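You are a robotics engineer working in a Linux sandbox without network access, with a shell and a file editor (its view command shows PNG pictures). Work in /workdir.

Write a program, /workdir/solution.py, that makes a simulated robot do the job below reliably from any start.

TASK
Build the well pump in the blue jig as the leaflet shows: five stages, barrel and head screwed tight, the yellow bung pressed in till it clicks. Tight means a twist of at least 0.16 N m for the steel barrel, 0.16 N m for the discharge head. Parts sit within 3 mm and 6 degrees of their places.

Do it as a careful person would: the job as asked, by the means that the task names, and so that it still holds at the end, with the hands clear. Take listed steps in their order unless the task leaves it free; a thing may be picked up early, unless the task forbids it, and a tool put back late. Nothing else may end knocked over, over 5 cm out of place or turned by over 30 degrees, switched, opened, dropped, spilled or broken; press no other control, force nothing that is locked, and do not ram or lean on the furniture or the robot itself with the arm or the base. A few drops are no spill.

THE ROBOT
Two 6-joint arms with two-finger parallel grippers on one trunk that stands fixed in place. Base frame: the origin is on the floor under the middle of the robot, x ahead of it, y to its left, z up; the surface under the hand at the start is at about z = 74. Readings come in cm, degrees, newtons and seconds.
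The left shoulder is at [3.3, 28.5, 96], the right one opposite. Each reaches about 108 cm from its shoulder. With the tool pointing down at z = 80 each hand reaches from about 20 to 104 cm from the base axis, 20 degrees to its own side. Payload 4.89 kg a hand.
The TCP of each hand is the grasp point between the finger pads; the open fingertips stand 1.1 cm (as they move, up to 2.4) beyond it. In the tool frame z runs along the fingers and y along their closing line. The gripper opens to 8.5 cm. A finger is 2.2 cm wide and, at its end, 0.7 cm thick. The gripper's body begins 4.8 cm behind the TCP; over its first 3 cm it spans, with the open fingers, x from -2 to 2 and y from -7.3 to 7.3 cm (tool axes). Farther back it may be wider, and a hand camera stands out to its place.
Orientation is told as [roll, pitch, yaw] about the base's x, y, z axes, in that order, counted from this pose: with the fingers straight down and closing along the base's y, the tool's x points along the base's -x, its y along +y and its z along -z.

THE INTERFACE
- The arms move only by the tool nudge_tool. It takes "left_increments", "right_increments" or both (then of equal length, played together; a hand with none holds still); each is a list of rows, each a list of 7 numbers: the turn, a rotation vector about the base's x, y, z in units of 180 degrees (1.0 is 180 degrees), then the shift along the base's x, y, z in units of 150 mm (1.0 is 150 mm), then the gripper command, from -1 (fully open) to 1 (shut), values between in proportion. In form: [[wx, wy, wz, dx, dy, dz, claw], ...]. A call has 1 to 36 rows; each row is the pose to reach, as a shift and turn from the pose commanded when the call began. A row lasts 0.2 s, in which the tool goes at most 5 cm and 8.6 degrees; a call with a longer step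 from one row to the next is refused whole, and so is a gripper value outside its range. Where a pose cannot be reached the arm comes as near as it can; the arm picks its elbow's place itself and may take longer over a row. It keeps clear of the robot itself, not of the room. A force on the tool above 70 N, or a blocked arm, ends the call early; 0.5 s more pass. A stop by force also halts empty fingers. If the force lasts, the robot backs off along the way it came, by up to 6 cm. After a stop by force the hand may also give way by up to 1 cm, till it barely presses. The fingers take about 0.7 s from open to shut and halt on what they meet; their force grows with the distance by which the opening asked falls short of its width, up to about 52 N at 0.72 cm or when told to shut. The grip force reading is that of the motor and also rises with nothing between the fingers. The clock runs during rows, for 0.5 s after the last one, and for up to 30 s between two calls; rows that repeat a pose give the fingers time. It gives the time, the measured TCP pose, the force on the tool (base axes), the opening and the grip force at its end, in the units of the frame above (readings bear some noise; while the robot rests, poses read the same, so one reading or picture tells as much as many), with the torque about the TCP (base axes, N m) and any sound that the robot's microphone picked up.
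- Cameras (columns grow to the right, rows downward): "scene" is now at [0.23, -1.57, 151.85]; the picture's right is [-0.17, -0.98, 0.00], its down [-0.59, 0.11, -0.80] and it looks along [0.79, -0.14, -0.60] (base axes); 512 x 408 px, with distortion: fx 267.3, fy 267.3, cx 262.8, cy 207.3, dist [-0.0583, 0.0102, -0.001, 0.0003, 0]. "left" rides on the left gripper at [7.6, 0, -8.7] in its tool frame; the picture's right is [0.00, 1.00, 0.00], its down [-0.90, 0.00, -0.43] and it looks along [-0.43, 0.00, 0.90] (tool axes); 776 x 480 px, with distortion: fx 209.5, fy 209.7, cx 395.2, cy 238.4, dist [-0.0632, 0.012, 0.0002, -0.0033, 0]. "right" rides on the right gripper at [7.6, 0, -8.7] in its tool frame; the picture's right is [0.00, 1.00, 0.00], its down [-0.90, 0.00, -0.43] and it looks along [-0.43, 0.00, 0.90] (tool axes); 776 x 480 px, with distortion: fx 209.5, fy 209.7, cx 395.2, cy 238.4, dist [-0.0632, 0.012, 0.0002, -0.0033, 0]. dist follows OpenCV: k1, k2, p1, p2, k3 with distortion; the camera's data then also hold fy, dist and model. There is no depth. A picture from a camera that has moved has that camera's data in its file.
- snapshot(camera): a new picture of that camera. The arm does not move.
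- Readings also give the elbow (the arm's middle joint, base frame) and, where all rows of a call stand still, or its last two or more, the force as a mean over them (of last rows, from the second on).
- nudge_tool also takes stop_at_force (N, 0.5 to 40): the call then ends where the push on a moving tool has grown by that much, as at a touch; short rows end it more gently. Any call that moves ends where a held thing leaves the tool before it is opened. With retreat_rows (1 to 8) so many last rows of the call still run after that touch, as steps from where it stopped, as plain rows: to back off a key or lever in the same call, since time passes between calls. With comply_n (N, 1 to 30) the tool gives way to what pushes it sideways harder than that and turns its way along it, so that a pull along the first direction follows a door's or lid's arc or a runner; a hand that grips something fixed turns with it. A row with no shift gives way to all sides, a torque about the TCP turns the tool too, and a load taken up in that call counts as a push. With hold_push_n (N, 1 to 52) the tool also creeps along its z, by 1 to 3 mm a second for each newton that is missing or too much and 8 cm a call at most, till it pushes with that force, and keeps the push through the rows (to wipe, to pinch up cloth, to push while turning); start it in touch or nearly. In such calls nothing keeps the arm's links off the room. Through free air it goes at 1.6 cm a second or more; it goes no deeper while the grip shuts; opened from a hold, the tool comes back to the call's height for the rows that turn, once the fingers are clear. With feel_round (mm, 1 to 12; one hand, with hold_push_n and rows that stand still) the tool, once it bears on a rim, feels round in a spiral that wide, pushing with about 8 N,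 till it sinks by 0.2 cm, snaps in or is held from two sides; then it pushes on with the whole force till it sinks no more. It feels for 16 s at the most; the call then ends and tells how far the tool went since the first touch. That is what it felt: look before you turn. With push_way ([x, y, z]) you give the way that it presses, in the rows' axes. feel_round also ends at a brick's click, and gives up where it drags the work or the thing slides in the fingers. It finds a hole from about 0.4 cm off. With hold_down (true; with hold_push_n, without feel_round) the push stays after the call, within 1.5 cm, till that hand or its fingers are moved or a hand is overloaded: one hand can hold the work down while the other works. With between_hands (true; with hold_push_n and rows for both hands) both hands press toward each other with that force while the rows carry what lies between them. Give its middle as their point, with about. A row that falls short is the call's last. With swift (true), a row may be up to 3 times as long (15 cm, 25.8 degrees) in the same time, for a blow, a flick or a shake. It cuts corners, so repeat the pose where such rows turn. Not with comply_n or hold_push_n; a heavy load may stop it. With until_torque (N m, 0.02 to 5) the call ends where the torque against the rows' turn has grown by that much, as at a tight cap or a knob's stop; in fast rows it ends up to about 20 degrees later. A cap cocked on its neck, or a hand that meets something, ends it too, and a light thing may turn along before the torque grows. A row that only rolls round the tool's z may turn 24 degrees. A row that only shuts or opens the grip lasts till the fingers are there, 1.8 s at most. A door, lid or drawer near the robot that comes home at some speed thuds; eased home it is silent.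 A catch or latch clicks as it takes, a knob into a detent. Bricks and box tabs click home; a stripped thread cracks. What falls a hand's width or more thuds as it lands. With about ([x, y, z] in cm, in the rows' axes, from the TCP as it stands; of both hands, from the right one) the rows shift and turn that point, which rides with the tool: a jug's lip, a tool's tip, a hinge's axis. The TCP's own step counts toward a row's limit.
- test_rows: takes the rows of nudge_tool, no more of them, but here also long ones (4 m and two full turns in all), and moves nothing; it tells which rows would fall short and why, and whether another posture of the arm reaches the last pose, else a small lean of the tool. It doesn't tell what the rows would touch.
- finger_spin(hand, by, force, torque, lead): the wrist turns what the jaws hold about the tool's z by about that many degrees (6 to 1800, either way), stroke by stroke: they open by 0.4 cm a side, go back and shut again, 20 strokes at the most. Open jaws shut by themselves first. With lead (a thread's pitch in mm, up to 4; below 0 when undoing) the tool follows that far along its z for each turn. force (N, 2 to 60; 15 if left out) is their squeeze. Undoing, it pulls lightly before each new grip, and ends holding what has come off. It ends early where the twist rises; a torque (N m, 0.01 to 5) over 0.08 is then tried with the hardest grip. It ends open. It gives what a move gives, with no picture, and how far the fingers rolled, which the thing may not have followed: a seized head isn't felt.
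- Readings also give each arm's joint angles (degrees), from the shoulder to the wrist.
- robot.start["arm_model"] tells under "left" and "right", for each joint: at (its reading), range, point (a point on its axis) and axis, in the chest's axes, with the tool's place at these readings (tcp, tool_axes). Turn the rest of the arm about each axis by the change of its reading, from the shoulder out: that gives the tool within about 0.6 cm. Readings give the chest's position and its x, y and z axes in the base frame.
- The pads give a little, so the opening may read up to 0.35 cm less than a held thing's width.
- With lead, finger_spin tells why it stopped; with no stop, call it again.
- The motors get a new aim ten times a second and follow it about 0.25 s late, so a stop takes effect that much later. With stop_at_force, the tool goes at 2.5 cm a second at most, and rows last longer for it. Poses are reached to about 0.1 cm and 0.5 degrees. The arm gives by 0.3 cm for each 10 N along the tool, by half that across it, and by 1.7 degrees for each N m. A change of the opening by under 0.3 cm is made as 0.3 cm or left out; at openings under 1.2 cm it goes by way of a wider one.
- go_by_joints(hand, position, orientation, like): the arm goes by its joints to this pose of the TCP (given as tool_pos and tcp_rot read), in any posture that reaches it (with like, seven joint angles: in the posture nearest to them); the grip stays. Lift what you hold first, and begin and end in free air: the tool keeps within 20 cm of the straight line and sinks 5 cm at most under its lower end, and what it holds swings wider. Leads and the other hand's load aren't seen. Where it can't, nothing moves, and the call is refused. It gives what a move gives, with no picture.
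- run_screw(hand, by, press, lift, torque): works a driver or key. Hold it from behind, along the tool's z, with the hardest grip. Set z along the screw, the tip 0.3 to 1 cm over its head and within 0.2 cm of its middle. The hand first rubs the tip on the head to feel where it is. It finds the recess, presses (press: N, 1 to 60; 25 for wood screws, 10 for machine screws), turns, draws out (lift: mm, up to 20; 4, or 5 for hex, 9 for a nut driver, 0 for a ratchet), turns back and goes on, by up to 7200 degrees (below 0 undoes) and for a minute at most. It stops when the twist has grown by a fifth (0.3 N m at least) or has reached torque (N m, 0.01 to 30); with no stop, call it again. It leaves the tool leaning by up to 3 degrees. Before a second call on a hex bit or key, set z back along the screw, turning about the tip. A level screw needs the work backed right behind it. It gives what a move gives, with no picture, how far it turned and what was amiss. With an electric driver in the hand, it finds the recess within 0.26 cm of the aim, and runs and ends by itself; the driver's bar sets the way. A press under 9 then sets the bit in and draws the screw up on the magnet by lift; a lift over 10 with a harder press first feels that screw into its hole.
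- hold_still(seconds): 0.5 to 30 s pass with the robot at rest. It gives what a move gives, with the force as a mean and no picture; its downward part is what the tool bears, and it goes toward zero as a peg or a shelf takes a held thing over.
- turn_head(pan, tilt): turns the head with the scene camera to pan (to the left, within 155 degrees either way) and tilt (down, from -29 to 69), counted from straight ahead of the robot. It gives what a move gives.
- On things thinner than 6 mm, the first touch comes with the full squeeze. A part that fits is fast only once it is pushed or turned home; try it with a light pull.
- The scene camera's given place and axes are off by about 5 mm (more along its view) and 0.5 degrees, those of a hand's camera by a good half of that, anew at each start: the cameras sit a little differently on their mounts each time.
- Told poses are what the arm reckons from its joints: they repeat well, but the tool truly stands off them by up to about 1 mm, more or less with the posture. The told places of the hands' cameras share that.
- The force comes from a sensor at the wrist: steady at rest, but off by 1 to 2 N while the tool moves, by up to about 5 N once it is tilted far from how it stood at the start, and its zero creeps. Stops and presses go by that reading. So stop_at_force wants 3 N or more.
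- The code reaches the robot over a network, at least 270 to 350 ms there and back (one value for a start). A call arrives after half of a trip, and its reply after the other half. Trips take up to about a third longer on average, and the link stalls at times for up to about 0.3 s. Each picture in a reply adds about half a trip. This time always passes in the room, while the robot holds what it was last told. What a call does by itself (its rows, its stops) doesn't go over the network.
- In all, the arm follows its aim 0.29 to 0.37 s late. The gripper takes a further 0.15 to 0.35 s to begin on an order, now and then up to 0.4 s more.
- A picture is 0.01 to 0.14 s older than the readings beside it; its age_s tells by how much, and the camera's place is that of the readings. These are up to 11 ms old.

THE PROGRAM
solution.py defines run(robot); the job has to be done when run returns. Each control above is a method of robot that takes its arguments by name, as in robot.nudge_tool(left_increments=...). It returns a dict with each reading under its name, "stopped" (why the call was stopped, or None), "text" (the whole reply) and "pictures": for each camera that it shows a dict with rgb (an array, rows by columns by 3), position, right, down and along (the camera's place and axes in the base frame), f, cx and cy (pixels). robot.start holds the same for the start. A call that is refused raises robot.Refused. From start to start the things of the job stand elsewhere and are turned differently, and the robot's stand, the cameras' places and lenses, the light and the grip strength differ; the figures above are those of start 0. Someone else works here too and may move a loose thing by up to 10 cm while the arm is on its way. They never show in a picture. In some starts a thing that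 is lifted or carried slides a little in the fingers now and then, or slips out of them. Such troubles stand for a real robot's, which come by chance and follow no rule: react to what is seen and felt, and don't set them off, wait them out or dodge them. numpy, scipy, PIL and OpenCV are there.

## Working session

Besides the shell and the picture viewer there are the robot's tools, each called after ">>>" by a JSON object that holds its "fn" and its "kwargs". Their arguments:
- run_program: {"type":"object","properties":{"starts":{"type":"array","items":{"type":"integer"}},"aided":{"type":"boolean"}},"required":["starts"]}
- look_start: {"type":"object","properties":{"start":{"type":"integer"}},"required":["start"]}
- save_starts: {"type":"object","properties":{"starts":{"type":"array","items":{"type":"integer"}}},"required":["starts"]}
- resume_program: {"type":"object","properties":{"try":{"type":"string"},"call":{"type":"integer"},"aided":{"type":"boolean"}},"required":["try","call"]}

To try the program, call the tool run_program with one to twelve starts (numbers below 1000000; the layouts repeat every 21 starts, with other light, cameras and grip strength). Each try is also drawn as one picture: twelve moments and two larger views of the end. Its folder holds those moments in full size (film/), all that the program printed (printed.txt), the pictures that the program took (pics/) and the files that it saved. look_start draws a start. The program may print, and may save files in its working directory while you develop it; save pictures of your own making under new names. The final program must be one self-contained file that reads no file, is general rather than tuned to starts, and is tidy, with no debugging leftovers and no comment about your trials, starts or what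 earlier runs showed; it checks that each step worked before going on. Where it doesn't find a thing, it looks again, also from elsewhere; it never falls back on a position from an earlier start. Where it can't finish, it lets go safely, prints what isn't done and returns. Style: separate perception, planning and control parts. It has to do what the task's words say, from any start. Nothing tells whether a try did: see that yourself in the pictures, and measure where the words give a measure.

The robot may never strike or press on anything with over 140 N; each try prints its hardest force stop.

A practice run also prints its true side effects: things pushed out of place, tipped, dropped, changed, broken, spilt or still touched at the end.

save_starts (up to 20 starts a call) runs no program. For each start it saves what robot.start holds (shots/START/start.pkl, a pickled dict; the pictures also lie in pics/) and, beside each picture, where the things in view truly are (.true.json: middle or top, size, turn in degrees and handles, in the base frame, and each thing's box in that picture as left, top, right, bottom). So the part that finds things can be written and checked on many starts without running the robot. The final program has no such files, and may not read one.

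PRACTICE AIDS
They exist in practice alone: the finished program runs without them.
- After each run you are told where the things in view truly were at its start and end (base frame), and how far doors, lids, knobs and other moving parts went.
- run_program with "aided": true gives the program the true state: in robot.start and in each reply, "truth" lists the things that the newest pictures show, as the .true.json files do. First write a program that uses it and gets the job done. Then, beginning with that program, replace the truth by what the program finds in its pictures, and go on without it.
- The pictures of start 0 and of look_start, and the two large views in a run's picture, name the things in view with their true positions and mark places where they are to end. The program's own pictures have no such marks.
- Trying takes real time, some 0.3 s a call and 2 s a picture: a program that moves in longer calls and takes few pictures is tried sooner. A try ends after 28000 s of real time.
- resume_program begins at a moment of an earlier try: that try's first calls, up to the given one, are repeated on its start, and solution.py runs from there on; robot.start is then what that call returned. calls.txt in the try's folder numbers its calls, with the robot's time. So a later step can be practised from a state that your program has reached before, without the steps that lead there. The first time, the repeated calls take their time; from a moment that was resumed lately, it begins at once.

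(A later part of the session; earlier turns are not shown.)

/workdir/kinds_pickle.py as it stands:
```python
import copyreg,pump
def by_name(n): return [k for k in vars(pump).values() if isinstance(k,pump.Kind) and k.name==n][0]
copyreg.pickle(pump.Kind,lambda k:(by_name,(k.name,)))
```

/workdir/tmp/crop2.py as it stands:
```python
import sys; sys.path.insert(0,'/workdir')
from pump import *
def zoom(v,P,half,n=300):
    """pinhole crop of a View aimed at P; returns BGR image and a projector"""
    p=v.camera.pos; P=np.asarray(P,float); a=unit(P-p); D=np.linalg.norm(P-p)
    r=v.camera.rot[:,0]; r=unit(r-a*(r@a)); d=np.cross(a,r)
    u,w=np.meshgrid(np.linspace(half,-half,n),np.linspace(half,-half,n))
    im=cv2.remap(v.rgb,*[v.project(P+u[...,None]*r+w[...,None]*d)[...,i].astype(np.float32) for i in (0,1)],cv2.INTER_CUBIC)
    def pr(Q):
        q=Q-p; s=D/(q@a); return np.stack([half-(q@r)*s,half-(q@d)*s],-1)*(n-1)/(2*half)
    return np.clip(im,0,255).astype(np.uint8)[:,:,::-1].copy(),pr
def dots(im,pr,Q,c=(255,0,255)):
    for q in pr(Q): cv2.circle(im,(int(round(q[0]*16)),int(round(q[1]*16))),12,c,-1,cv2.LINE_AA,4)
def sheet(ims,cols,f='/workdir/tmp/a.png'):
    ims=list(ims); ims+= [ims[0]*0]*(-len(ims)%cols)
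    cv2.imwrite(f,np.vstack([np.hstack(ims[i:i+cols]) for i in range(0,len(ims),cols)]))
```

```bash
cd /workdir; cat -n src/e_plan.py; cat src/f_arm.py
```

```text
     1	ARM_RADIUS = 7.0
     2	
     3	
     4	@dataclass
     5	class Load:
     6	    """A thing in the fingers, with its pose in tool axes."""
     7	    kind: Kind
     8	    in_tool: Pose
     9	
    10	    @property
    11	    def way(self):
    12	        """The azimuth toward which the fingers point, in the thing's own axes."""
    13	        return azimuth_of(self.in_tool.rot[2])
    14	
    15	    def tool_for(self, pose):
    16	        return pose @ self.in_tool.inverse()
    17	
    18	    def solid(self):
    19	        return Thing(self.kind, self.in_tool).solid()
    20	
    21	
    22	@lru_cache(maxsize=None)
    23	def hand_faces(gap):
    24	    return [ConvexHull(solid).equations for solid in gripper_solids(gap) + WRIST_SOLIDS]
    25	
    26	
    27	class Clearance:
    28	    """Tells how near an arm, its hand and its load come to the obstacles."""
    29	
    30	    def __init__(self, kin, obstacles, gap, load=None):
    31	        self.kin, self.obstacles = kin, obstacles
    32	        self.faces = hand_faces(round(gap, 1)) + ([ConvexHull(load.solid()).equations] if load else [])
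    33	        self.corners = np.vstack(WRIST_SOLIDS + gripper_solids(gap)[::2] + ([load.solid()] if load else []))
    34	
    35	    def at(self, pose):
    36	        """The least distance; far below zero where the pose is out of reach."""
    37	        joints = self.kin.solve(pose)
    38	        if joints is None:
    39	            return -10.0
    40	        near = pose.inverse().apply(self.obstacles[np.linalg.norm(self.obstacles - pose.pos, axis=1) < 22])
    41	        room = [np.max(near @ faces[:, :3].T + faces[:, 3], 1).min(initial=10.0) for faces in self.faces]
    42	        links = np.vstack([self.kin.chain(joints)[1], pose.pos - 20 * pose.axis])
    43	        for a, b in zip(links, links[1:]):
    44	            along = np.clip((self.obstacles - a) @ (b - a) / ((b - a) @ (b - a)), 0, 1)
    45	            room.append(np.linalg.norm(self.obstacles - a - along[:, None] * (b - a), axis=1).min() - ARM_RADIUS)
    46	        return min(*room, links[:, 2].min() - ARM_RADIUS - BENCH, pose.apply(self.corners)[:, 2].min() - BENCH)
    47	
    48	    def along(self, poses):
    49	        least = 10.0
    50	        for pose in poses:
    51	            least = min(least, self.at(pose))
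    52	            if least < -5:
    53	                break
    54	        return least
    55	
    56	    def route(self, start, goal):
    57	        """Legs, each a list of poses, from start to goal: up, across and down, as low as is safe."""
    58	        needed = min(2.5, self.at(start) - 0.2, self.at(goal) - 0.2)
    59	        options = []
    60	        for height in (0.0, 83.0, 86.0, 90.0, 95.0, 100.0, 106.0, 112.0):
    61	            up, down = self.kin.raised(start, height), self.kin.raised(goal, height)
    62	            legs = [line(start, up), self.kin.swing(up, down), line(down, goal)]
    63	            room = min(self.along(legs[0] + legs[2]), self.along(legs[1]) - (1.0 if len(legs[1]) > 3 else 0.0))
    64	            legs = [leg for leg, a, b in zip(legs, (start, None, down), (up, None, goal))
    65	                    if a is None or np.linalg.norm(a.pos - b.pos) > 0.01]
    66	            if room >= needed:
    67	                return legs
    68	            options.append((room, legs))
    69	        room, legs = max(options, key=lambda option: option[0])
    70	        if room < min(needed, 0.0) - 0.5:
    71	            raise Trouble("no free way for the arm")
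    72	        return legs
    73	
    74	
    75	def held_as(kind, lean, height, inset, camera_under):
    76	    """The load when the thing is upright and the pads' lowest corners are at that height, inset behind its axis."""
    77	    rot = leaning(0.0, lean)
    78	    corner = rot @ np.array([-PAD_HALF_WIDTH, 0.0, tip_length(kind.grip_width)])
    79	    return Load(kind, Pose(np.array([-inset, 0.0, height]) - corner, rot).spun(180.0 * camera_under).inverse())
    80	
    81	
    82	def opening_for(kind):
    83	    return min(kind.grip_width + (2.5 if kind in (SHAFT, BARREL) else 1.5), 8.5)
    84	
    85	
    86	def column(pose, height, step=2.0):
    87	    """Poses from that height above the pose down to it."""
    88	    return [pose.shifted(UP * h) for h in np.linspace(height, 0, math.ceil(abs(height) / step) + 1)]
    89	
    90	
    91	@dataclass
    92	class Grasp:
    93	    """A way to take a thing; frame is the load's frame in the thing's axes, where the two differ."""
    94	    hand: str
    95	    thing: Thing
    96	    load: Load
    97	    cost: float
    98	    frame: Pose = Pose(np.zeros(3))
    99	
   100	    @property
   101	    def tool(self):
   102	        return self.load.tool_for(self.thing.pose @ self.frame)
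   103	
   104	    @property
   105	    def lowest(self):
   106	        """How low the fingertips come, open or shut."""
   107	        kind = self.thing.kind
   108	        return min(self.tool.apply(pad)[:, 2].min() for gap in (kind.grip_width, opening_for(kind)) for pad in pads(gap))
   109	
   110	    @property
   111	    def approach(self):
   112	        """From how far above the fingers come down on the thing."""
   113	        return self.thing.solid()[:, 2].max() + 1.0 - self.lowest
   114	
   115	
   116	def upright_grasps(hand, kin, thing, for_fitting):
   117	    """The ways to hold an upright thing; for fitting, the camera has to look down on it."""
   118	    kind, outward = thing.kind, kin.outward(thing.middle)
   119	    styles = [(0.0, 35.0, False), (1.4, 42.0, False), (3.0, 50.0, False)]
   120	    if not for_fitting:
   121	        styles += [(2.0, 20.0, False), (3.0, 8.0, False), (3.0, 15.0, True), (4.0, 35.0, True)]
   122	    for cost, lean, camera_under in styles:
   123	        load = held_as(kind, lean, kind.grip_height, min(kind.grip_inset * max(35.0 / lean, 1.0), 1.0), camera_under)
   124	        for azimuth in np.arange(0.0, 360.0, kind.flats or 8.0) + (thing.pose.yaw if kind.flats else outward):
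   125	            swing = wrap(kin.inward * (azimuth - outward))
   126	            if camera_under or abs(swing) > 14:
   127	                turned = Load(kind, load.in_tool.spun(thing.pose.yaw - azimuth))
   128	                yield Grasp(hand, thing, turned, cost + 0.015 * abs(swing - 38))
   129	
   130	
   131	def lying_grasps(hand, thing):
   132	    """The ways to hold a lying thing such that it can be stood on its foot."""
   133	    kind = thing.kind
   134	    ends = [Pose(np.zeros(3))] + [Pose(UP * kind.height, turn([1, 0, 0], 180))] * (kind in REVERSIBLE)
   135	    for cost, lean, camera_under in ((0.0, 60.0, False), (0.5, 66.0, False), (0.5, 53.0, False), (1.5, 50.0, True)):
   136	        for end, roll in itertools.product(ends, (0.0, 12.0, -12.0, 22.0, -22.0)):
   137	            inset = 2 * PAD_HALF_WIDTH * math.cos(math.radians(lean)) - (1.5 if lean > 55 and abs(roll) < 15 else 1.0)
   138	            load = held_as(kind, lean, kind.height / 2 - 1.2, inset, camera_under)
   139	            grasp = Grasp(hand, thing, load, cost + 0.08 * abs(roll), end.spun(roll))
   140	            if grasp.lowest > BENCH + 0.1:
   141	                yield grasp
   142	
   143	
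   144	def possible_grasps(kins, scene, things, for_fitting):
   145	    """The grasps on any of these things that are in reach and clear of all else, best first."""
   146	    grasps = []
   147	    for thing in things:
   148	        obstacles = scene.obstacles(without=thing)
   149	        for hand, kin in kins.items():
   150	            clearance = Clearance(kin, obstacles, opening_for(thing.kind))
   151	            for grasp in lying_grasps(hand, thing) if thing.lying else upright_grasps(hand, kin, thing, for_fitting):
   152	                room = clearance.along(column(grasp.tool, grasp.approach, 3.0)[::-1])
   153	                if room > 0.0:
   154	                    grasp.cost += 0.04 * np.linalg.norm(thing.middle - kin.base) - 4 * min(room, 1.2)
   155	                    grasps.append(grasp)
   156	    return sorted(grasps, key=lambda grasp: grasp.cost)
   157	
   158	
   159	def fitting_yaws(kin, scene, load, step, key):
   160	    """(cost, yaw) of the ways in which the hand can bring its load down into the pump, best first."""
   161	    foot = scene.jig.pose.pos * LEVEL + UP * (POCKET_FLOOR + step.seat)
   162	    clearance = Clearance(kin, scene.obstacles(with_pump=False), opening_for(load.kind))
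   163	    outward, options = kin.outward(foot), []
   164	    yaws = np.arange(0.0, 360.0, step.key or 8.0) + (key if step.key else outward - load.way)
   165	    for yaw in yaws:
   166	        swing = wrap(kin.inward * (yaw + load.way - outward))
   167	        if 14 < swing < 110:
   168	            room = clearance.along(column(load.tool_for(upright(foot, yaw)), scene.pump_top() + 1.5 - foot[2], 6.0))
   169	            if room > 0.2:
   170	                options.append((0.03 * abs(swing - 38) - 3 * min(room, 1.2), float(yaw)))
   171	    return sorted(options)
   172	
   173	
   174	def grasp_for_fitting(kins, scene, things, step, key):
   175	    """The best grasp after which the thing can go straight into the pump, or None."""
   176	    options = []
   177	    for grasp in possible_grasps(kins, scene, things, True):
   178	        yaws = fitting_yaws(kins[grasp.hand], scene, grasp.load, step, key)
   179	        if yaws:
   180	            options.append((grasp.cost + yaws[0][0], grasp))
   181	        if len(options) >= (8 if step.key else 3):
   182	            break
   183	    return min(options, key=lambda option: option[0])[1] if options else None
   184	
   185	
   186	def place_to_stand(kin, scene, load, near):
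   187	    """A pose on a free spot of the bench at which the hand can stand its load, or None."""
   188	    clearance = Clearance(kin, scene.obstacles(), opening_for(load.kind))
   189	    for spot in scene.free_spots(near)[:60:3]:
   190	        outward = kin.outward(spot)
   191	        camera_under = load.in_tool.rot[0, 2] < 0
   192	        for swing in sorted(np.arange(-170.0, 180.0, 15.0), key=lambda s: abs(s - 40)):
   193	            pose = upright(spot, outward + kin.inward * swing - load.way)
   194	            if (camera_under or abs(swing) > 14) and clearance.along(column(load.tool_for(pose), 8.0, 4.0)[::-1]) > 1.0:
   195	                return pose
   196	    return None
   197	
   198	
   199	def viewing_poses(kin, scene, grasp):
   200	    """Poses from which to look at a thing before taking it; the housing's foot shows only from the sides."""
   201	    thing = grasp.thing
   202	    clearance = Clearance(kin, scene.obstacles(), opening_for(thing.kind))
   203	    top, outward = thing.solid()[:, 2].max(), kin.outward(thing.middle)
   204	    wished = np.clip(wrap(kin.inward * (azimuth_of(grasp.tool.axis) - outward)), 18, 80)
   205	
   206	    def first_clear(swing, back, rise):
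   207	        options = []
   208	        for higher, farther, turned in itertools.product((0, 4, 8, 14), (0, 4), (0, 15, -15, 30, -30)):
   209	            azimuth = outward + kin.inward * max(swing + turned, 16)
   210	            tips = thing.middle * LEVEL + UP * (top + rise + higher) - heading(azimuth) * (back + farther)
   211	            pose = kin.raised(Pose(tips, leaning(azimuth, 35.0)), 0.0)
   212	            options.append((clearance.at(pose), pose))
   213	            if options[-1][0] > 2.0:
   214	                return pose
   215	        return max(options, key=lambda option: option[0])[1]
   216	
   217	    if thing.kind is HOUSING:
   218	        return [first_clear(wished + (45 if wished < 40 else -30), 8.0, 5.0), first_clear(wished, 8.0, 5.0)]
   219	    return [first_clear(wished, 3.0, 9.0 if thing.kind.height < 10 or thing.lying else 4.5)]
   220	
   221	
   222	def staging_pose(kin, scene, load, pose):
   223	    """The lowest clear pose under this one, from which the hand can rise straight to it."""
   224	    clearance = Clearance(kin, scene.obstacles(), load.kind.grip_width, load)
   225	    for lower in column(pose, -25.0, 1.0)[::-1]:
   226	        if clearance.at(lower) < 2.3:
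   227	            break
   228	        pose = lower
   229	    return pose
   230	
   231	
   232	def turning_range(kin, scene, tool, axis, gap):
   233	    """The least and the greatest angle by which the tool can go round an upright axis."""
   234	    clearance = Clearance(kin, scene.obstacles(with_pump=False), gap)
   235	
   236	    def farthest(way, most):
   237	        angles = np.arange(2.0, most, 2.0) * way
   238	        clear = itertools.takewhile(lambda a: clearance.at(tool.turned(turn(UP, a), axis)) > 0.5, angles)
   239	        return max(clear, key=abs, default=0.0)
   240	
   241	    first = farthest(-kin.inward, 94.0)
   242	    return sorted((first, farthest(kin.inward, 94.0 - abs(first))))
# ======================================================================================
# Control
# ======================================================================================


class Arm:
    """One arm with its hand and camera. Rows count from the commanded pose, of which it keeps book as `aim`."""
    MAX_ROWS = 36
    FULL_GAP = 8.5

    def __init__(self, robot, hand):
        self.robot, self.hand = robot, hand
        self.reply = robot.start
        self.kin = Kinematics(robot.start, hand)
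        self.aim = self.measured
        self.claw = -1.0
        self.mount = np.zeros(6)
        self.load = None

    @property
    def measured(self):
        rot = Rotation.from_euler("xyz", self.reply[self.hand + "_tcp_rot"], degrees=True).as_matrix()
        return Pose(np.array(self.reply[self.hand + "_tool_pos"], float), rot @ TOOL_DOWN)

    @property
    def part(self):
        """The pose of what the hand holds."""
        return self.measured @ self.load.in_tool

    @property
    def gap(self):
        return self.reply[self.hand + "_finger_gap"]

    @property
    def force(self):
        return np.array(self.reply[self.hand + "_wrist_force"], float)

    @property
    def torque(self):
        return np.array(self.reply[self.hand + "_torque"], float)

    @property
    def heard_click(self):
        return any(row.startswith("heard") and ("snap" in row or "click" in row) for row in self.reply["text"].split("\n"))

    def twist(self, axis):
        """The torque on the tool, in N m, about the upright line through a point."""
        return self.torque[2] + cross((self.measured.pos - axis) / 100, self.force)[2]

    def _take(self, reply):
        self.reply = reply
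        if self.load and ("left the tool" in (reply.get("stopped") or "") or self.gap < self.load.kind.grip_width - 0.6):
            self.aim = self.measured
            raise Dropped(f"the {self.load.kind.name} slipped out of the fingers")

    def play(self, poses, then_shut=False, **options):
        """Runs the poses as rows. Returns why the motion stopped, or None."""
        for first in range(0, len(poses), self.MAX_ROWS):
            batch = poses[first:first + self.MAX_ROWS]
            rows = [[*map(float, turn_vector(p.rot @ self.aim.rot.T) / 180),
                     *map(float, (p.pos - self.aim.pos) / 15), self.claw] for p in batch]
            if then_shut and first + self.MAX_ROWS >= len(poses):
                self.claw = rows[-1][-1] = 1.0
            self._take(self.robot.nudge_tool(**{self.hand + "_increments": rows}, **options))
            stopped = self.reply["stopped"]
            self.aim = self.measured if stopped or "hold_push_n" in options else batch[-1]
            if stopped:
                return stopped
        return None

    def move(self, goal, step=2.0, swing=6.0):
        """A straight move through free air."""
        self.follow(line(self.aim, goal, step, swing))

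    def follow(self, poses):
        stopped = self.play(poses)
        if stopped:
            raise Trouble(f"the {self.hand} arm was {stopped}")

    def feel(self, goal, step=0.15, force=4.0):
        """A slow straight move that ends at a touch. Returns whether it touched."""
        return bool(self.play(line(self.aim, goal, step, 2.0), stop_at_force=force))

    def rest(self, seconds=0.5):
        self._take(self.robot.hold_still(seconds=seconds))
        self.aim = self.measured

    def open_on_the_way(self, gap):
        self.claw = float(np.clip(1 - 2 * gap / self.FULL_GAP, -1, 1))

    def set_gap(self, gap):
        self.open_on_the_way(gap)
        self.play([self.aim])

    def change_grip(self, gap, poses):
        """Opens the fingers, goes through the poses and shuts them again."""
        self.open_on_the_way(gap)
        self.play([self.aim, *poses, poses[-1], poses[-1]], then_shut=True)

    def look(self):
        self.rest()
        picture = self.robot.snapshot(camera=self.hand)["pictures"][self.hand]
        return View(picture, self.measured, self.gap, self.mount)
```

```bash
cd /workdir; cat -n src/g_cell.py
```

```text
     1	class Workcell:
     2	    """Both arms at the bench: looking round, going about and taking things up."""
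     3	    PARK = (52.0, 50.0, 104.0)
     4	    SURVEY = (((72, 44, 97), 180, 0), ((72, 16, 97), 180, 0), ((84, 16, 97), 180, -18), ((86, 44, 97), 180, -18),
     5	              ((78, 44, 99), 100, 10), ((94, 46, 97), 20, 38), ((93, 14, 97), 35, 38))
     6	    JIG_VIEWS = (((-4, 0, 98), 35, 30), ((-1, 0, 88), 55, 45), ((-1, 0, 84), 35, 35), ((-1, 0, 84), 85, 35),
     7	                 ((-4, 3, 97), 85, 30), ((-9, 8, 92), 120, 15), ((-9, 4, 88), 180, -15))
     8	
     9	    def __init__(self, robot):
    10	        self.arms = {hand: Arm(robot, hand) for hand in ("left", "right")}
    11	        self.kins = {hand: arm.kin for hand, arm in self.arms.items()}
    12	        self.jig_seen = {}
    13	        self.scene = None
    14	
    15	    @staticmethod
    16	    def mirrored(arm, place, inward, lean, origin=np.zeros(3)):
    17	        """A pose that is given for the left arm, on this arm's side."""
    18	        return Pose(origin + np.array(place, float) * [1, -arm.kin.inward, 1], leaning(arm.kin.inward * inward, lean))
    19	
    20	    def look_round(self):
    21	        """Finds the jig, calibrates both cameras on it and takes stock of the bench."""
    22	        views = {hand: [] for hand in self.arms}
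    23	        for arm in self.arms.values():
    24	            self.swing(arm, self.mirrored(arm, self.PARK, 180, 0))
    25	        for hand, arm in self.arms.items():
    26	            for spot in self.SURVEY:
    27	                self.swing(arm, arm.kin.raised(self.mirrored(arm, *spot), 0.0))
    28	                if spot[2] != 10:
    29	                    views[hand].append(arm.look())
    30	            jig = self.find_jig(sum(views.values(), []))
    31	            close = []
    32	            for spot in self.JIG_VIEWS:
    33	                self.swing(arm, arm.kin.raised(self.mirrored(arm, *spot, jig.pos * [1, 1, 0]), 0.0))
    34	                close.append(arm.look())
    35	            arm.mount, self.jig_seen[hand] = calibrate(close, jig)
    36	            for view in views[hand]:
    37	                view.set_mount(arm.mount)
    38	            self.swing(arm, arm.kin.raised(arm.aim, 100.0))
    39	            self.swing(arm, self.mirrored(arm, self.PARK, 180, 0))
    40	        self.scene = Scene(sum(views.values(), []), self.jig_seen["left"])
    41	
    42	    @staticmethod
    43	    def find_jig(views):
    44	        found = BenchMap(views, Scene.LOW, Scene.HIGH).candidates(JIG)
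    45	        if not found:
    46	            raise Trouble("the jig was not found")
    47	        return found[0].pose
    48	
    49	    @staticmethod
    50	    def swing(arm, goal):
    51	        arm.follow(arm.kin.swing(arm.aim, goal))
    52	
    53	    def travel(self, arm, goal):
    54	        """Goes to the goal by a way that is clear of all that is known, with the other arm parked."""
    55	        for other in self.arms.values():
    56	            if other is not arm:
    57	                self.park(other)
    58	        self.go(arm, goal)
    59	
    60	    def go(self, arm, goal):
    61	        for leg in Clearance(arm.kin, self.scene.obstacles(), arm.gap, arm.load).route(arm.aim, goal):
    62	            arm.follow(leg)
    63	
    64	    def park(self, arm):
    65	        goal = self.mirrored(arm, (55.0, 48.0, 98.0), 50, 35)
    66	        if np.linalg.norm(arm.aim.pos - goal.pos) > 8.0:
    67	            self.go(arm, goal)
    68	
    69	    def survey_again(self):
    70	        """Looks over the whole bench for what is missing."""
    71	        views = []
    72	        for arm in self.arms.values():
    73	            for spot in self.SURVEY:
    74	                self.travel(arm, arm.kin.raised(self.mirrored(arm, *spot), self.scene.pump_top() + 7))
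    75	                views.append(arm.look())
    76	        self.scene.take_stock(BenchMap(views, Scene.LOW, Scene.HIGH))
    77	
    78	    def sight(self, arm, thing):
    79	        """Looks at a thing on the bench. Returns the view, or None if the thing is no longer there."""
    80	        view = arm.look()
    81	        self.scene.update(view, thing)
    82	        return view if thing in self.scene.things else None
    83	
    84	    def take(self, kind, choose):
    85	        """Takes up a thing of this kind by the grasp that choose(kinematics, things) gives. Returns the arm."""
    86	        for _ in range(6):
    87	            if not self.scene.of_kind(kind):
    88	                self.survey_again()
    89	            grasp = choose(self.kins, self.scene.of_kind(kind))
    90	            if grasp is None:
    91	                return None
    92	            arm, thing = self.arms[grasp.hand], grasp.thing
    93	            arm.open_on_the_way(opening_for(kind))
    94	            views = []
    95	            for pose in viewing_poses(arm.kin, self.scene, grasp):
    96	                self.travel(arm, pose)
    97	                views.append(self.sight(arm, thing))
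    98	                if views[-1] is None:
    99	                    break
   100	            else:
   101	                thing.pose = thing.pose if thing.lying else keyed(kind, views, thing.pose)
   102	                grasp = choose({arm.hand: arm.kin}, [thing])
   103	                if grasp and self.grip(arm, grasp):
   104	                    return arm
   105	        raise Trouble(f"the {kind.name} could not be taken up")
   106	
   107	    def grip(self, arm, grasp):
   108	        """Comes down on a thing, shuts the fingers and lifts it. Returns whether that worked."""
   109	        thing, kind = grasp.thing, grasp.thing.kind
   110	        self.travel(arm, grasp.tool.shifted(UP * grasp.approach))
   111	        if self.sight(arm, thing) is None:
   112	            return False
   113	        above = grasp.tool.shifted(UP * grasp.approach)
   114	        arm.move(above)
   115	        held = not arm.feel(grasp.tool, 0.4, 6.0) or arm.aim.pos[2] < grasp.tool.pos[2] + 0.2
   116	        if held:
   117	            held = self.shut_on_flats(arm, thing) if kind is SHAFT else self.shut(arm, kind)
   118	        if not held:
   119	            arm.set_gap(opening_for(kind))
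   120	            arm.move(above)
   121	            return False
   122	        arm.rest()
   123	        arm.load = grasp.load if thing.lying else Load(kind, arm.measured.inverse() @ thing.pose)
   124	        self.scene.things.remove(thing)
   125	        self.scene.held.append(kind)
   126	        arm.move(arm.aim.shifted(UP * (4.0 if kind is SHAFT else 2.5)), 0.7)
   127	        if not thing.lying:
   128	            self.check_hold(arm, with_key=kind is not HOUSING)
   129	        return True
   130	
   131	    @staticmethod
   132	    def check_hold(arm, with_key=False):
   133	        """Looks at how the load sits in the fingers. Returns the view, in which the load hides what is behind it."""
   134	        view, kind = arm.look(), arm.load.kind
   135	        pose = measure(kind, [view], arm.part, [0.5, 0.5, 0, 0, 0, 0], 0.4)
   136	        if pose is not None:
   137	            arm.load = Load(kind, view.tool.inverse() @ (keyed(kind, [view], pose) if with_key else pose))
   138	        return view.past([Thing(kind, arm.part).solid()])
   139	
   140	    @staticmethod
   141	    def shut(arm, kind):
   142	        arm.set_gap(0.0)
   143	        return -0.5 < arm.gap - kind.grip_width < 0.25
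   144	
   145	    @staticmethod
   146	    def shut_on_flats(arm, shaft):
   147	        """Shuts the fingers on the shaft from one side after another, till the opening shows them on its flats."""
   148	        straight = arm.aim
   149	        for twist in (0.0, 20.0, -20.0, 10.0):
   150	            if twist:
   151	                arm.set_gap(opening_for(SHAFT))
   152	                arm.move(straight.turned(turn(UP, twist), shaft.pose.pos))
   153	            arm.set_gap(0.0)
   154	            if -0.2 < arm.gap - SHAFT.grip_width < 0.03:
   155	                shaft.pose = upright(shaft.pose.pos, azimuth_of(arm.aim.axis))
   156	                return True
   157	        return False
   158	
   159	    def count_as_released(self, arm):
   160	        self.scene.held.remove(arm.load.kind)
   161	        arm.load = None
   162	
   163	    def let_go(self, arm):
   164	        kind = arm.load.kind
   165	        self.count_as_released(arm)
   166	        arm.set_gap(opening_for(kind))
   167	
   168	    def look_at(self, arm, place):
   169	        """Rises clear of all that may lie there, and takes views of a place from three sides."""
   170	        top = max(self.scene.pump_top() + 4.0, BENCH + 17.0)
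   171	        self.go(arm, arm.kin.raised(arm.aim, top))
   172	        views = []
   173	        for swing in (20.0, 55.0, 90.0):
   174	            azimuth = arm.kin.outward(place) + arm.kin.inward * swing
   175	            pose = arm.kin.raised(Pose(place * LEVEL + UP * top - heading(azimuth) * 7.0, leaning(azimuth, 30.0)), 0.0)
   176	            if Clearance(arm.kin, self.scene.obstacles(), arm.gap).at(pose) > 1.5:
   177	                self.go(arm, pose)
   178	                views.append(arm.look())
   179	        return views or [arm.look()]
   180	
   181	    def stand_down(self, arm):
   182	        """Stands what the hand holds upright on a free spot of the bench."""
   183	        kind = arm.load.kind
   184	        pose = place_to_stand(arm.kin, self.scene, arm.load, arm.part.pos)
   185	        if pose is None:
   186	            raise Trouble(f"no room to put the {kind.name} down")
   187	        goal = arm.load.tool_for(pose)
   188	        self.travel(arm, goal.shifted(UP * 3.0))
   189	        arm.move(goal.shifted(UP * 1.2))
   190	        arm.feel(goal.shifted(-UP * 1.5), 0.15, 5.0)
   191	        thing = Thing(kind, upright(arm.part.pos * LEVEL + UP * BENCH, pose.yaw))
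   192	        self.let_go(arm)
   193	        self.scene.things.append(thing)
   194	        arm.move(arm.aim.shifted(-arm.aim.axis * 6.0), 1.0)
   195	
   196	    def bring_out(self, kind):
   197	        """Takes a thing that lies on its side or stands where it is awkward, and stands it in the open."""
   198	        def choose(kins, things):
   199	            for grasp in possible_grasps(kins, self.scene, things, False)[:12]:
   200	                if place_to_stand(kins[grasp.hand], self.scene, grasp.load, grasp.thing.middle):
   201	                    return grasp
   202	            return None
   203	
   204	        arm = self.take(kind, choose)
   205	        if arm is None:
   206	            raise Trouble(f"no way to take the {kind.name}")
   207	        self.stand_down(arm)
   208	
   209	    def fetch(self, step, key):
   210	        """Takes up the step's part such that it can go into the pump. Returns the arm that holds it."""
   211	        def choose(kins, things):
   212	            return grasp_for_fitting(kins, self.scene, [t for t in things if not t.lying], step, key)
   213	
   214	        for _ in range(3):
   215	            arm = self.take(step.kind, choose)
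   216	            if arm:
   217	                return arm
   218	            self.bring_out(step.kind)
   219	        raise Trouble(f"no way to take the {step.kind.name}")
```

```bash
cd /workdir; cat -n src/h_build.py
```

```text
     1	class Screwing:
     2	    """Turns a part that rests on its thread, stroke by stroke. Angles count from the first grip, anticlockwise."""
     3	    TIGHT = 0.5
     4	    FULL_TURN = 360.0 * THREAD_LENGTH / THREAD_LEAD
     5	
     6	    def __init__(self, arm, scene):
     7	        self.arm, self.kind, self.axis = arm, arm.load.kind, arm.part.pos
     8	        self.gap = self.kind.grip_width + 1.3
     9	        self.grip = arm.aim.shifted(-UP * 0.25)
    10	        self.low, self.high = turning_range(arm.kin, scene, self.grip, self.axis, self.gap)
    11	        self.turned = 0.0
    12	
    13	    @property
    14	    def angle(self):
    15	        return turn_vector(self.arm.aim.rot @ self.grip.rot.T)[2]
    16	
    17	    def arc(self, goal, step):
    18	        start = self.angle
    19	        angles = np.linspace(start, goal, max(1, math.ceil(abs(goal - start) / step)) + 1)[1:]
    20	        return [self.grip.turned(turn(UP, angle), self.axis) for angle in angles]
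    21	
    22	    def turn_to(self, goal, step, **options):
    23	        """Returns whether the thread ended the turn early."""
    24	        start = self.angle
    25	        stopped = self.arm.play(self.arc(goal, step), **options)
    26	        self.turned += start - self.angle
    27	        return bool(stopped)
    28	
    29	    def take_back(self):
    30	        """Grips the part anew, as far back as the arm reaches and the part's flats allow."""
    31	        room = self.high + 1.5 - self.angle
    32	        back = room - room % self.kind.flats if self.kind.flats else room
    33	        if back > 5.0:
    34	            self.arm.change_grip(self.gap, self.arc(self.angle + back, 8.0))
    35	        if abs(self.arm.gap - self.kind.grip_width) > 0.4:
    36	            raise Trouble(f"the fingers lost the {self.kind.name} while screwing it")
    37	
    38	    def tighten(self):
    39	        """Goes on by small steps while the thread resists. Returns the twist that it reached."""
    40	        slack, twist = self.arm.twist(self.axis), 0.0
    41	        for count in range(30):
    42	            if twist > self.TIGHT or self.angle < self.low - 2.0 or (count > 4 and twist < 0.1):
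    43	                break
    44	            self.turn_to(self.angle - 0.7, 0.7)
    45	            twist = self.arm.twist(self.axis) - slack
    46	        return twist
    47	
    48	    def run(self):
    49	        """Screws the part home. Returns the twist at the end, in N m."""
    50	        self.arm.move(self.grip, 0.15)
    51	        for _ in range(70):
    52	            span = self.high - self.low
    53	            if span < (self.kind.flats or 20.0) or self.turned > self.FULL_TURN + 720:
    54	                break
    55	            goal = self.low + (span % self.kind.flats / 2 if self.kind.flats else 0.0)
    56	            ending = self.turned + self.angle - goal > self.FULL_TURN - 40
    57	            step, torque = (1.5, 0.25) if ending else (7.5 if self.turned else 3.0, 0.35)
    58	            if goal < self.angle - 1.0 and self.turn_to(goal, step, until_torque=torque):
    59	                twist = self.tighten()
    60	                if twist > self.TIGHT:
    61	                    return twist
    62	            self.take_back()
    63	        raise Trouble(f"the {self.kind.name} did not come tight")
    64	
    65	
    66	class Builder:
    67	    """Goes through the leaflet's steps."""
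    68	    BESIDE = 10.0
    69	
    70	    def __init__(self, robot):
    71	        self.cell = Workcell(robot)
    72	        self.hexagon = 0.0
    73	
    74	    @property
    75	    def scene(self):
    76	        return self.cell.scene
    77	
    78	    def key_for(self, step):
    79	        return self.hexagon if step.kind is IMPELLER else self.scene.jig.pose.yaw
    80	
    81	    def place_of(self, arm, kind):
    82	        """Where the topmost part of this kind stands in the pump, as this arm reckons."""
    83	        height = max(thing.pose.pos[2] for thing in self.scene.pump if thing.kind is kind)
    84	        return upright(self.cell.jig_seen[arm.hand].pos * LEVEL + UP * height)
    85	
    86	    def line_up(self, arm, step):
    87	        """Carries the load low to the pump's side, raises it and sets it over the pump. Returns its pose there."""
    88	        cell, kind = self.cell, step.kind
    89	        yaws = fitting_yaws(arm.kin, self.scene, arm.load, step, self.key_for(step))
    90	        if not yaws:
    91	            raise Trouble(f"no way to bring the {kind.name} into the pump")
    92	        axis, top = cell.jig_seen[arm.hand].pos * LEVEL, self.scene.pump_top()
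    93	        over, back = upright(axis + UP * (top + 1.0), yaws[0][1]), -heading(yaws[0][1] + arm.load.way)
    94	        beside = arm.load.tool_for(over.shifted(back * self.BESIDE))
    95	        cell.travel(arm, staging_pose(arm.kin, self.scene, arm.load, beside))
    96	        cell.travel(arm, beside)
    97	        views = [cell.check_hold(arm, with_key=kind in (IMPELLER, HEAD))]
    98	        if step.guide is not JIG:
    99	            arm.move(arm.load.tool_for(over.shifted(back * (kind.radius + min(step.guide.radius, 2.8) + 0.3))))
   100	            views.append(cell.check_hold(arm))
   101	            guide = measure(step.guide, views, self.place_of(arm, step.guide), [0.4, 0.4, 0.15, 0, 0, 0], 0.6)
   102	            if guide is None:
   103	                raise Trouble(f"the {step.guide.name} is not seen in the pump")
   104	            axis = guide.pos * LEVEL
   105	        for _ in range(3):
   106	            over = upright(axis + UP * (top + 0.5), over.yaw)
   107	            arm.move(arm.load.tool_for(over), 1.0)
   108	            view = cell.check_hold(arm)
   109	            if step.guide is SHAFT:
   110	                guide = measure(SHAFT, [view], guide, [0.2, 0.2, 0, 0, 0, 0], 0.15) or guide
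   111	                axis = guide.pos * LEVEL
   112	            if np.linalg.norm(arm.part.pos * LEVEL - axis) < 0.05:
   113	                break
   114	        return upright(axis + UP * (top + 0.5), over.yaw)
   115	
   116	    def lower(self, arm, step, over):
   117	        """Brings the load down from over the pump and pushes it in. Returns how far it stays short."""
   118	        slant = np.zeros(3)
   119	        if step.kind in (IMPELLER, BARREL):
   120	            slant = (over.pos - self.cell.jig_seen[arm.hand].pos) * LEVEL / (SHAFT.height - 2.0)
   121	        for height, pace in ((over.pos[2] - 1.7, 0.12), (step.entered + 1.1, 0.3), (step.entered - 0.5, 0.12)):
   122	            depth = arm.part.pos[2] - max(height, step.entered - 0.5)
   123	            if depth > 0.2 and arm.feel(arm.aim.shifted(-(UP + slant) * depth), pace):
   124	                break
   125	        return self.push(arm, step, step.push, slant)
   126	
   127	    @staticmethod
   128	    def push(arm, step, force, slant=0.0):
   129	        left = arm.part.pos[2] - step.entered
   130	        shift = (UP + slant * left / (left + 3.0)) * (max(left, 0.0) + 0.3 + 0.065 * force)
   131	        arm.feel(arm.aim.shifted(-shift), 0.3 if left > 1.0 else 0.12, force)
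   132	        return arm.part.pos[2] - step.entered
   133	
   134	    def work_in(self, arm, step):
   135	        """Feels round, and turns a keyed part to and fro, till it sinks. Returns how far it stays short."""
   136	        arm.play([arm.aim] * 3, hold_push_n=max(step.push, 10.0), push_way=[0, 0, -1], feel_round=3)
   137	        arm.rest()
   138	        left = self.push(arm, step, step.push)
   139	        for angle in (4.0, -8.0, 12.0, -16.0) if step.key else ():
   140	            if left < 0.5:
   141	                break
   142	            raised = arm.aim.shifted(UP * 0.15)
   143	            arm.follow([raised] + line(raised, raised.turned(turn(UP, angle), arm.part.pos), swing=2.0))
   144	            left = self.push(arm, step, step.push)
   145	        return left
   146	
   147	    @staticmethod
   148	    def click_in(arm):
   149	        """Presses harder and harder, till the click is heard."""
   150	        clicked, slack = arm.heard_click, arm.force[2]
   151	        start = arm.aim
   152	        while not clicked and arm.force[2] - slack < 56.0 and arm.aim.pos[2] > start.pos[2] - 4.5:
   153	            arm.move(arm.aim.shifted(-UP * 0.45), 0.15)
   154	            clicked = arm.heard_click
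   155	        arm.move(Pose(start.pos * LEVEL + UP * arm.measured.pos[2], start.rot), 0.5)
   156	        if not clicked:
   157	            raise Trouble(f"the {arm.load.kind.name} did not click")
   158	
   159	    def fit(self, arm, step):
   160	        """Puts the load into the pump. Returns whether it went in; if not, it is stood back on the bench."""
   161	        cell = self.cell
   162	        over = self.line_up(arm, step)
   163	        left = self.lower(arm, step, over)
   164	        if left > 0.2:
   165	            left = self.work_in(arm, step)
   166	        if left > 0.45:
   167	            arm.move(arm.aim.shifted(UP * (over.pos[2] + 0.5 - arm.part.pos[2])), 0.5)
   168	            cell.stand_down(arm)
   169	            return False
   170	        if step.kind is SHAFT or step.kind is IMPELLER:
   171	            self.hexagon = arm.part.yaw
   172	        if step.kind is BUNG:
   173	            self.click_in(arm)
   174	        pose = upright(arm.part.pos * LEVEL + UP * (POCKET_FLOOR + step.seat), arm.part.yaw)
   175	        if step.catch == THREAD_LENGTH:
   176	            screwing = Screwing(arm, self.scene)
   177	            cell.count_as_released(arm)
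   178	            print(f"{step.kind.name}: tightened with {screwing.run():.2f} N m after {screwing.turned / 360:.2f} turns")
   179	            arm.set_gap(opening_for(step.kind))
   180	        else:
   181	            cell.let_go(arm)
   182	        self.enter(step)
   183	        self.check(arm, step, pose)
   184	        return True
   185	
   186	    def enter(self, step):
   187	        self.scene.pump.append(Thing(step.kind, upright(self.scene.jig.pose.pos * LEVEL + UP * (POCKET_FLOOR + step.seat))))
   188	
   189	    def check(self, arm, step, pose):
   190	        """Draws back and looks at the part from above and from the side. Returns its pose, or None if it is not seen."""
   191	        kind, back = step.kind, -heading(azimuth_of(arm.aim.axis))
   192	        arm.move(arm.aim.shifted(UP * (1.0 if kind is SHAFT else kind.height - kind.grip_height + 0.9)), 1.0)
   193	        views = [arm.look()]
   194	        arm.move(arm.aim.shifted(back * 8.0), 1.5)
   195	        views.append(arm.look())
   196	        return measure(kind, views, pose, [0.3, 0.3, 0.6, 4, 4, 0], 0.5)
   197	
   198	    def after_drop(self, step):
   199	        """Looks for the part that has fallen. Returns whether it has fallen into its place."""
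   200	        cell = self.cell
   201	        arm = next(arm for arm in cell.arms.values() if arm.load)
   202	        place = arm.part.pos
   203	        cell.let_go(arm)
   204	        views = cell.look_at(arm, place)
   205	        if np.linalg.norm((place - self.scene.jig.pose.pos)[:2]) < 2.0 and not step.catch:
   206	            seat = upright(cell.jig_seen[arm.hand].pos * LEVEL + UP * step.entered)
   207	            pose = measure(step.kind, views, seat, [0.3, 0.3, 0.6, 4, 4, 0], 0.5)
   208	            if pose is not None and np.linalg.norm(pose.pos - seat.pos) < 0.35 and step.kind is not SHAFT:
   209	                self.enter(step)
   210	                return True
   211	        self.scene.take_stock(BenchMap(views, place[:2] - 22, place[:2] + 22))
   212	        return False
   213	
   214	    def do(self, step):
   215	        for _ in range(5):
   216	            try:
   217	                if self.fit(self.cell.fetch(step, self.key_for(step)), step):
   218	                    return
   219	            except Dropped as drop:
   220	                print(drop)
   221	                if self.after_drop(step):
   222	                    return
   223	        raise Trouble(f"the {step.kind.name} did not go into the pump")
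   224	
   225	    def build(self):
   226	        self.cell.look_round()
   227	        for step in STEPS:
   228	            self.do(step)
   229	
   230	    def finish(self):
   231	        """Puts down what is still held and takes both hands away from the work."""
   232	        cell = self.cell
   233	        for arm in cell.arms.values() if self.scene else ():
   234	            try:
   235	                if arm.load and np.linalg.norm((arm.part.pos - self.scene.jig.pose.pos)[:2]) > 1.0:
   236	                    cell.stand_down(arm)
   237	                elif arm.claw > 0.99:
   238	                    arm.load = None
   239	                    arm.set_gap(arm.gap + 1.5)
   240	                    arm.move(arm.aim.shifted(-arm.aim.axis * 7.0), 1.0)
   241	                cell.park(arm)
   242	            except (Trouble, arm.robot.Refused) as trouble:
   243	                print(f"the {arm.hand} hand stays where it is: {trouble}")
   244	
   245	
   246	def run(robot):
   247	    builder = Builder(robot)
   248	    try:
   249	        builder.build()
   250	        print("The pump is built.")
   251	    except (Trouble, robot.Refused) as trouble:
   252	        done = len(builder.scene.pump) if builder.scene else 0
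   253	        print(f"Stopped: {trouble}. Not fitted: {', '.join(step.kind.name for step in STEPS[done:])}.")
   254	    builder.finish()
```

```bash
cd /workdir; ls runs | tail -20; grep -n "LOOK" runs/019_start24/log.txt | grep -E "check_hold|grip/sight|check2" | awk '{print $1,$3,$4,$5,$6,$7,$8,$9}' | cut -c1-120 | sed -n '1,400p' | grep -E "line_up|sight" | awk 'NR%2==0' | head -70; cat tmp/views.py tmp/mem.py tmp/mock.py
```

```text
014_start0
014_start2
014_start3
014_start9
015_start0
016_start0
017_start0
018_start0
019_start1
019_start21
019_start22
019_start23
019_start24
019_start26
019_start30
019_start4
019_start5
019_start6
019_start7
019_start8
77:108 l do/fit/line_up/check_hold F [ 0.8 1.8 -5.1]
95:127 r fetch/take/grip/sight F [ 1.7 -1.9 0.9]
107:143 r do/fit/line_up/check_hold F [ 0.8 -1.8 1.1]
111:149 r do/fit/line_up/check_hold F [ 1.3 -1.8 1.3]
133:172 l fetch/take/grip/sight F [0.8 2.8 0.3] T
148:191 l do/fit/line_up/check_hold F [ 0.6 2. -2.
152:197 l do/fit/line_up/check_hold F [-0.1 2.2 -1.5] T
171:217 l fetch/take/grip/sight F [0.7 2.1 0.5] T
183:233 l do/fit/line_up/check_hold F [ 0.7 2.3 -0.1]
202:254 r fetch/take/grip/sight F [ 0.9 -1.4 2.3]
214:270 r do/fit/line_up/check_hold F [ 0.7 -1.5 1.4]
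235:292 r fetch/take/grip/sight F [ 0.8 -0.9 2.5]
247:308 r do/fit/line_up/check_hold F [ 0.8 -1.7 1.1]
264:326 r fetch/take/grip/sight F [ 1.1 -1.4 2.3]
276:342 r do/fit/line_up/check_hold F [ 0.9 -1.1 1.5]
280:348 r do/fit/line_up/check_hold F [ 0.6 -2.4 1.
308:379 l do/fit/line_up/check_hold F [ 0.3 2.2 -0.1]
312:385 l do/fit/line_up/check_hold F [ 0.1 2.3 -0.1]
338:414 l do/fit/line_up/check_hold F [ 0.3 1.9 -0.7]
342:420 l do/fit/line_up/check_hold F [ 0.5 2.3 -0.4]
369:450 l do/fit/line_up/check_hold F [ 0.3 2.3 -0.4]
373:456 l do/fit/line_up/check_hold F [ 0.4 2.5 -0.2]
399:485 r do/fit/line_up/check_hold F [ 1.5 -1.4 0.6]
403:491 r do/fit/line_up/check_hold F [ 0.7 -1.6 0.8]
432:524 l do/fit/line_up/check_hold F [0.3 1.9 0.4] T
436:530 l do/fit/line_up/check_hold F [0.2 2.5 0.6] T
462:559 r do/fit/line_up/check_hold F [ 0.8 -1.2 0.5]
466:565 r do/fit/line_up/check_hold F [ 0.4 -1.3 1.
494:596 l do/fit/line_up/check_hold F [ 0.3 1.3 -0.1]
498:602 l do/fit/line_up/check_hold F [ 0.4 1.8 -0.2]
502:608 l do/fit/line_up/check_hold F [0.1 1.8 0.3] T
530:639 l do/fit/line_up/check_hold F [0.3 1.4 0.1] T
534:645 l do/fit/line_up/check_hold F [ 0.3 2.2 -0.1]
538:651 l do/fit/line_up/check_hold F [ 0. 1.8 -0.1]
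562:678 l do/fit/line_up/check_hold F [0.7 1.3 0.3] T
566:684 l do/fit/line_up/check_hold F [0.5 1.4 0.2] T
570:690 l do/fit/line_up/check_hold F [ 1. 1.7 -0.1]
595:718 l do/fit/line_up/check_hold F [ 0.5 1.5 -0.5]
599:724 l do/fit/line_up/check_hold F [0.5 1.6 0.4] T
603:730 l do/fit/line_up/check_hold F [0.4 1.4 0.1] T
639:769 r fetch/take/grip/sight F [ 1.4 -1.2 1.6]
651:785 r do/fit/line_up/check_hold F [ 0.5 -2.4 -1.2]
700:835 r fetch/take/grip/sight F [ 1.7 -1.9 1.
711:850 r do/fit/line_up/check_hold F [ 1.3 -1.9 -2.9]
799:938 r fetch/take/grip/sight F [ 0.4 -0.6 1.7]
811:954 r do/fit/line_up/check_hold F [ 1.2 -1.8 1.7]
815:960 r do/fit/line_up/check_hold F [ 1.5 -1.6 1.2]
import sys,pickle,glob; sys.path.insert(0,'/workdir'); sys.path.insert(0,'/workdir/tmp')
from crop2 import *
import kinds_pickle
np.set_printoptions(precision=3,suppress=True,linewidth=200)
def lv(f):
    d=pickle.load(open(f,'rb')); v=View.__new__(View); v.__dict__.update(d); v.rgb=cv2.imdecode(d['rgb'],1).astype(np.float32); v.clear=v._clear_of_gripper(); return v
def V(run,n): return lv(glob.glob('/workdir/runs/%s*/v%04d.pkl'%(run,n))[0])
def allv(run,tag=''):
    for f in sorted(glob.glob('/workdir/runs/%s*/v*.pkl'%run)):
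        if tag in pickle.load(open(f,'rb'))['tag']: v=lv(f); v.file=f; yield v
import sys,resource,time; sys.path.insert(0,'/workdir/tmp')
from views import *
def rss(): return resource.getrusage(resource.RUSAGE_SELF).ru_maxrss//1024
print('base',rss())
vs=list(allv('019_start24','look_round')); print(len(vs),rss())
import pickle; n,b=pickle.load(open('/workdir/runs/019_start24/state_b0.pkl','rb'))
sv=vs[:6]+vs[13:19]
for v in sv: v.set_mount(b.cell.arms[v.hand].mount)
t=time.time(); s=Scene(sv,b.cell.jig_seen['left']); print(len(s.things),rss(),time.time()-t)
import sys,pickle,os; sys.path.insert(0,'/workdir/tmp'); os.chdir('/tmp')
from views import *
import dev
class Mock:
    class Refused(Exception): pass
    def __init__(s,b,view):
        s.b=b; s.pose={h:a.aim for h,a in b.cell.arms.items()}; s.r=dict(b.cell.arms['right'].reply); s.start=s.r; s.view=view; s.tot=0; s.rows=0; s.calls=0; s.width=4.5; s.limit=1e9
        s.r.update({k:v for k,v in b.cell.arms['left'].reply.items() if k.startswith('left')})
    def nudge_tool(s,**kw):
        s.calls+=1; s.r=dict(s.r); s.r['stopped']=None; s.r['text']=''
        for h in ('left','right'):
            rows=kw.get(h+'_increments')
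            if not rows: continue
            p0=s.pose[h]; prev=np.zeros(7); assert len(rows)<=36
            for r in rows:
                r=np.array(r); s.rows+=1
                assert np.linalg.norm(r[3:6]-prev[3:6])*15<=5 and np.linalg.norm(turn_vector(from_turn_vector(r[:3]*180)@from_turn_vector(prev[:3]*180).T))<=8.6,(r,prev)
                if r[6]>.99: s.tot-=(r[2]-prev[2])*180
                prev=r; s.pose[h]=Pose(p0.pos+r[3:6]*15,from_turn_vector(r[:3]*180)@p0.rot)
                if 'until_torque' in kw and s.tot>s.limit: s.r['stopped']='torque'; s.limit=s.tot; break
            s.r[h+'_finger_gap']=max((1-r[6])*4.25,s.width); s.r[h+'_torque']=[0,0,max(0,s.tot-s.limit)*.1]
            p=s.pose[h]; s.r[h+'_tool_pos']=p.pos; s.r[h+'_tcp_rot']=Rotation.from_matrix(p.rot@TOOL_DOWN.T).as_euler('xyz',degrees=True)
        return s.r
    def hold_still(s,seconds): return s.r
    def snapshot(s,camera):
        v=s.view; return {'text':'','pictures':{camera:dict(rgb=v.rgb,f=v.focal[0],fy=v.focal[1],cx=v.centre[0],cy=v.centre[1],dist=v.dist)}}
def mocked(run,name,n):
    _,b=pickle.load(open('/workdir/runs/%s/state_%s.pkl'%(run,name),'rb')); m=Mock(b,V(run,n)); R=dev.hook(m); R.step=0
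    for a in b.cell.arms.values(): a.robot=R
    return b,m
if __name__=='__main__':
    b,m=mocked('018_start0','head_down',1129); arm=b.cell.arms['right']; dev.watch(b); m.limit=1072
    b.line_up=lambda arm,step: arm.part.shifted(UP*2)
    b.lower=lambda *a: 0.0
    print(b.fit(arm,STEPS[18]),m.calls,m.rows,m.tot)
    b.finish()
    b,m=mocked('018_start0','head_down',1129); arm=b.cell.arms['right']
    print(b.work_in(arm,STEPS[3]))
    try: b.click_in(arm)
    except Trouble as e: print(e)
    print(b.after_drop(STEPS[16])); b.finish()
    b,m=mocked('018_start0','bung_over',1129); m.width=2; b.finish()
```

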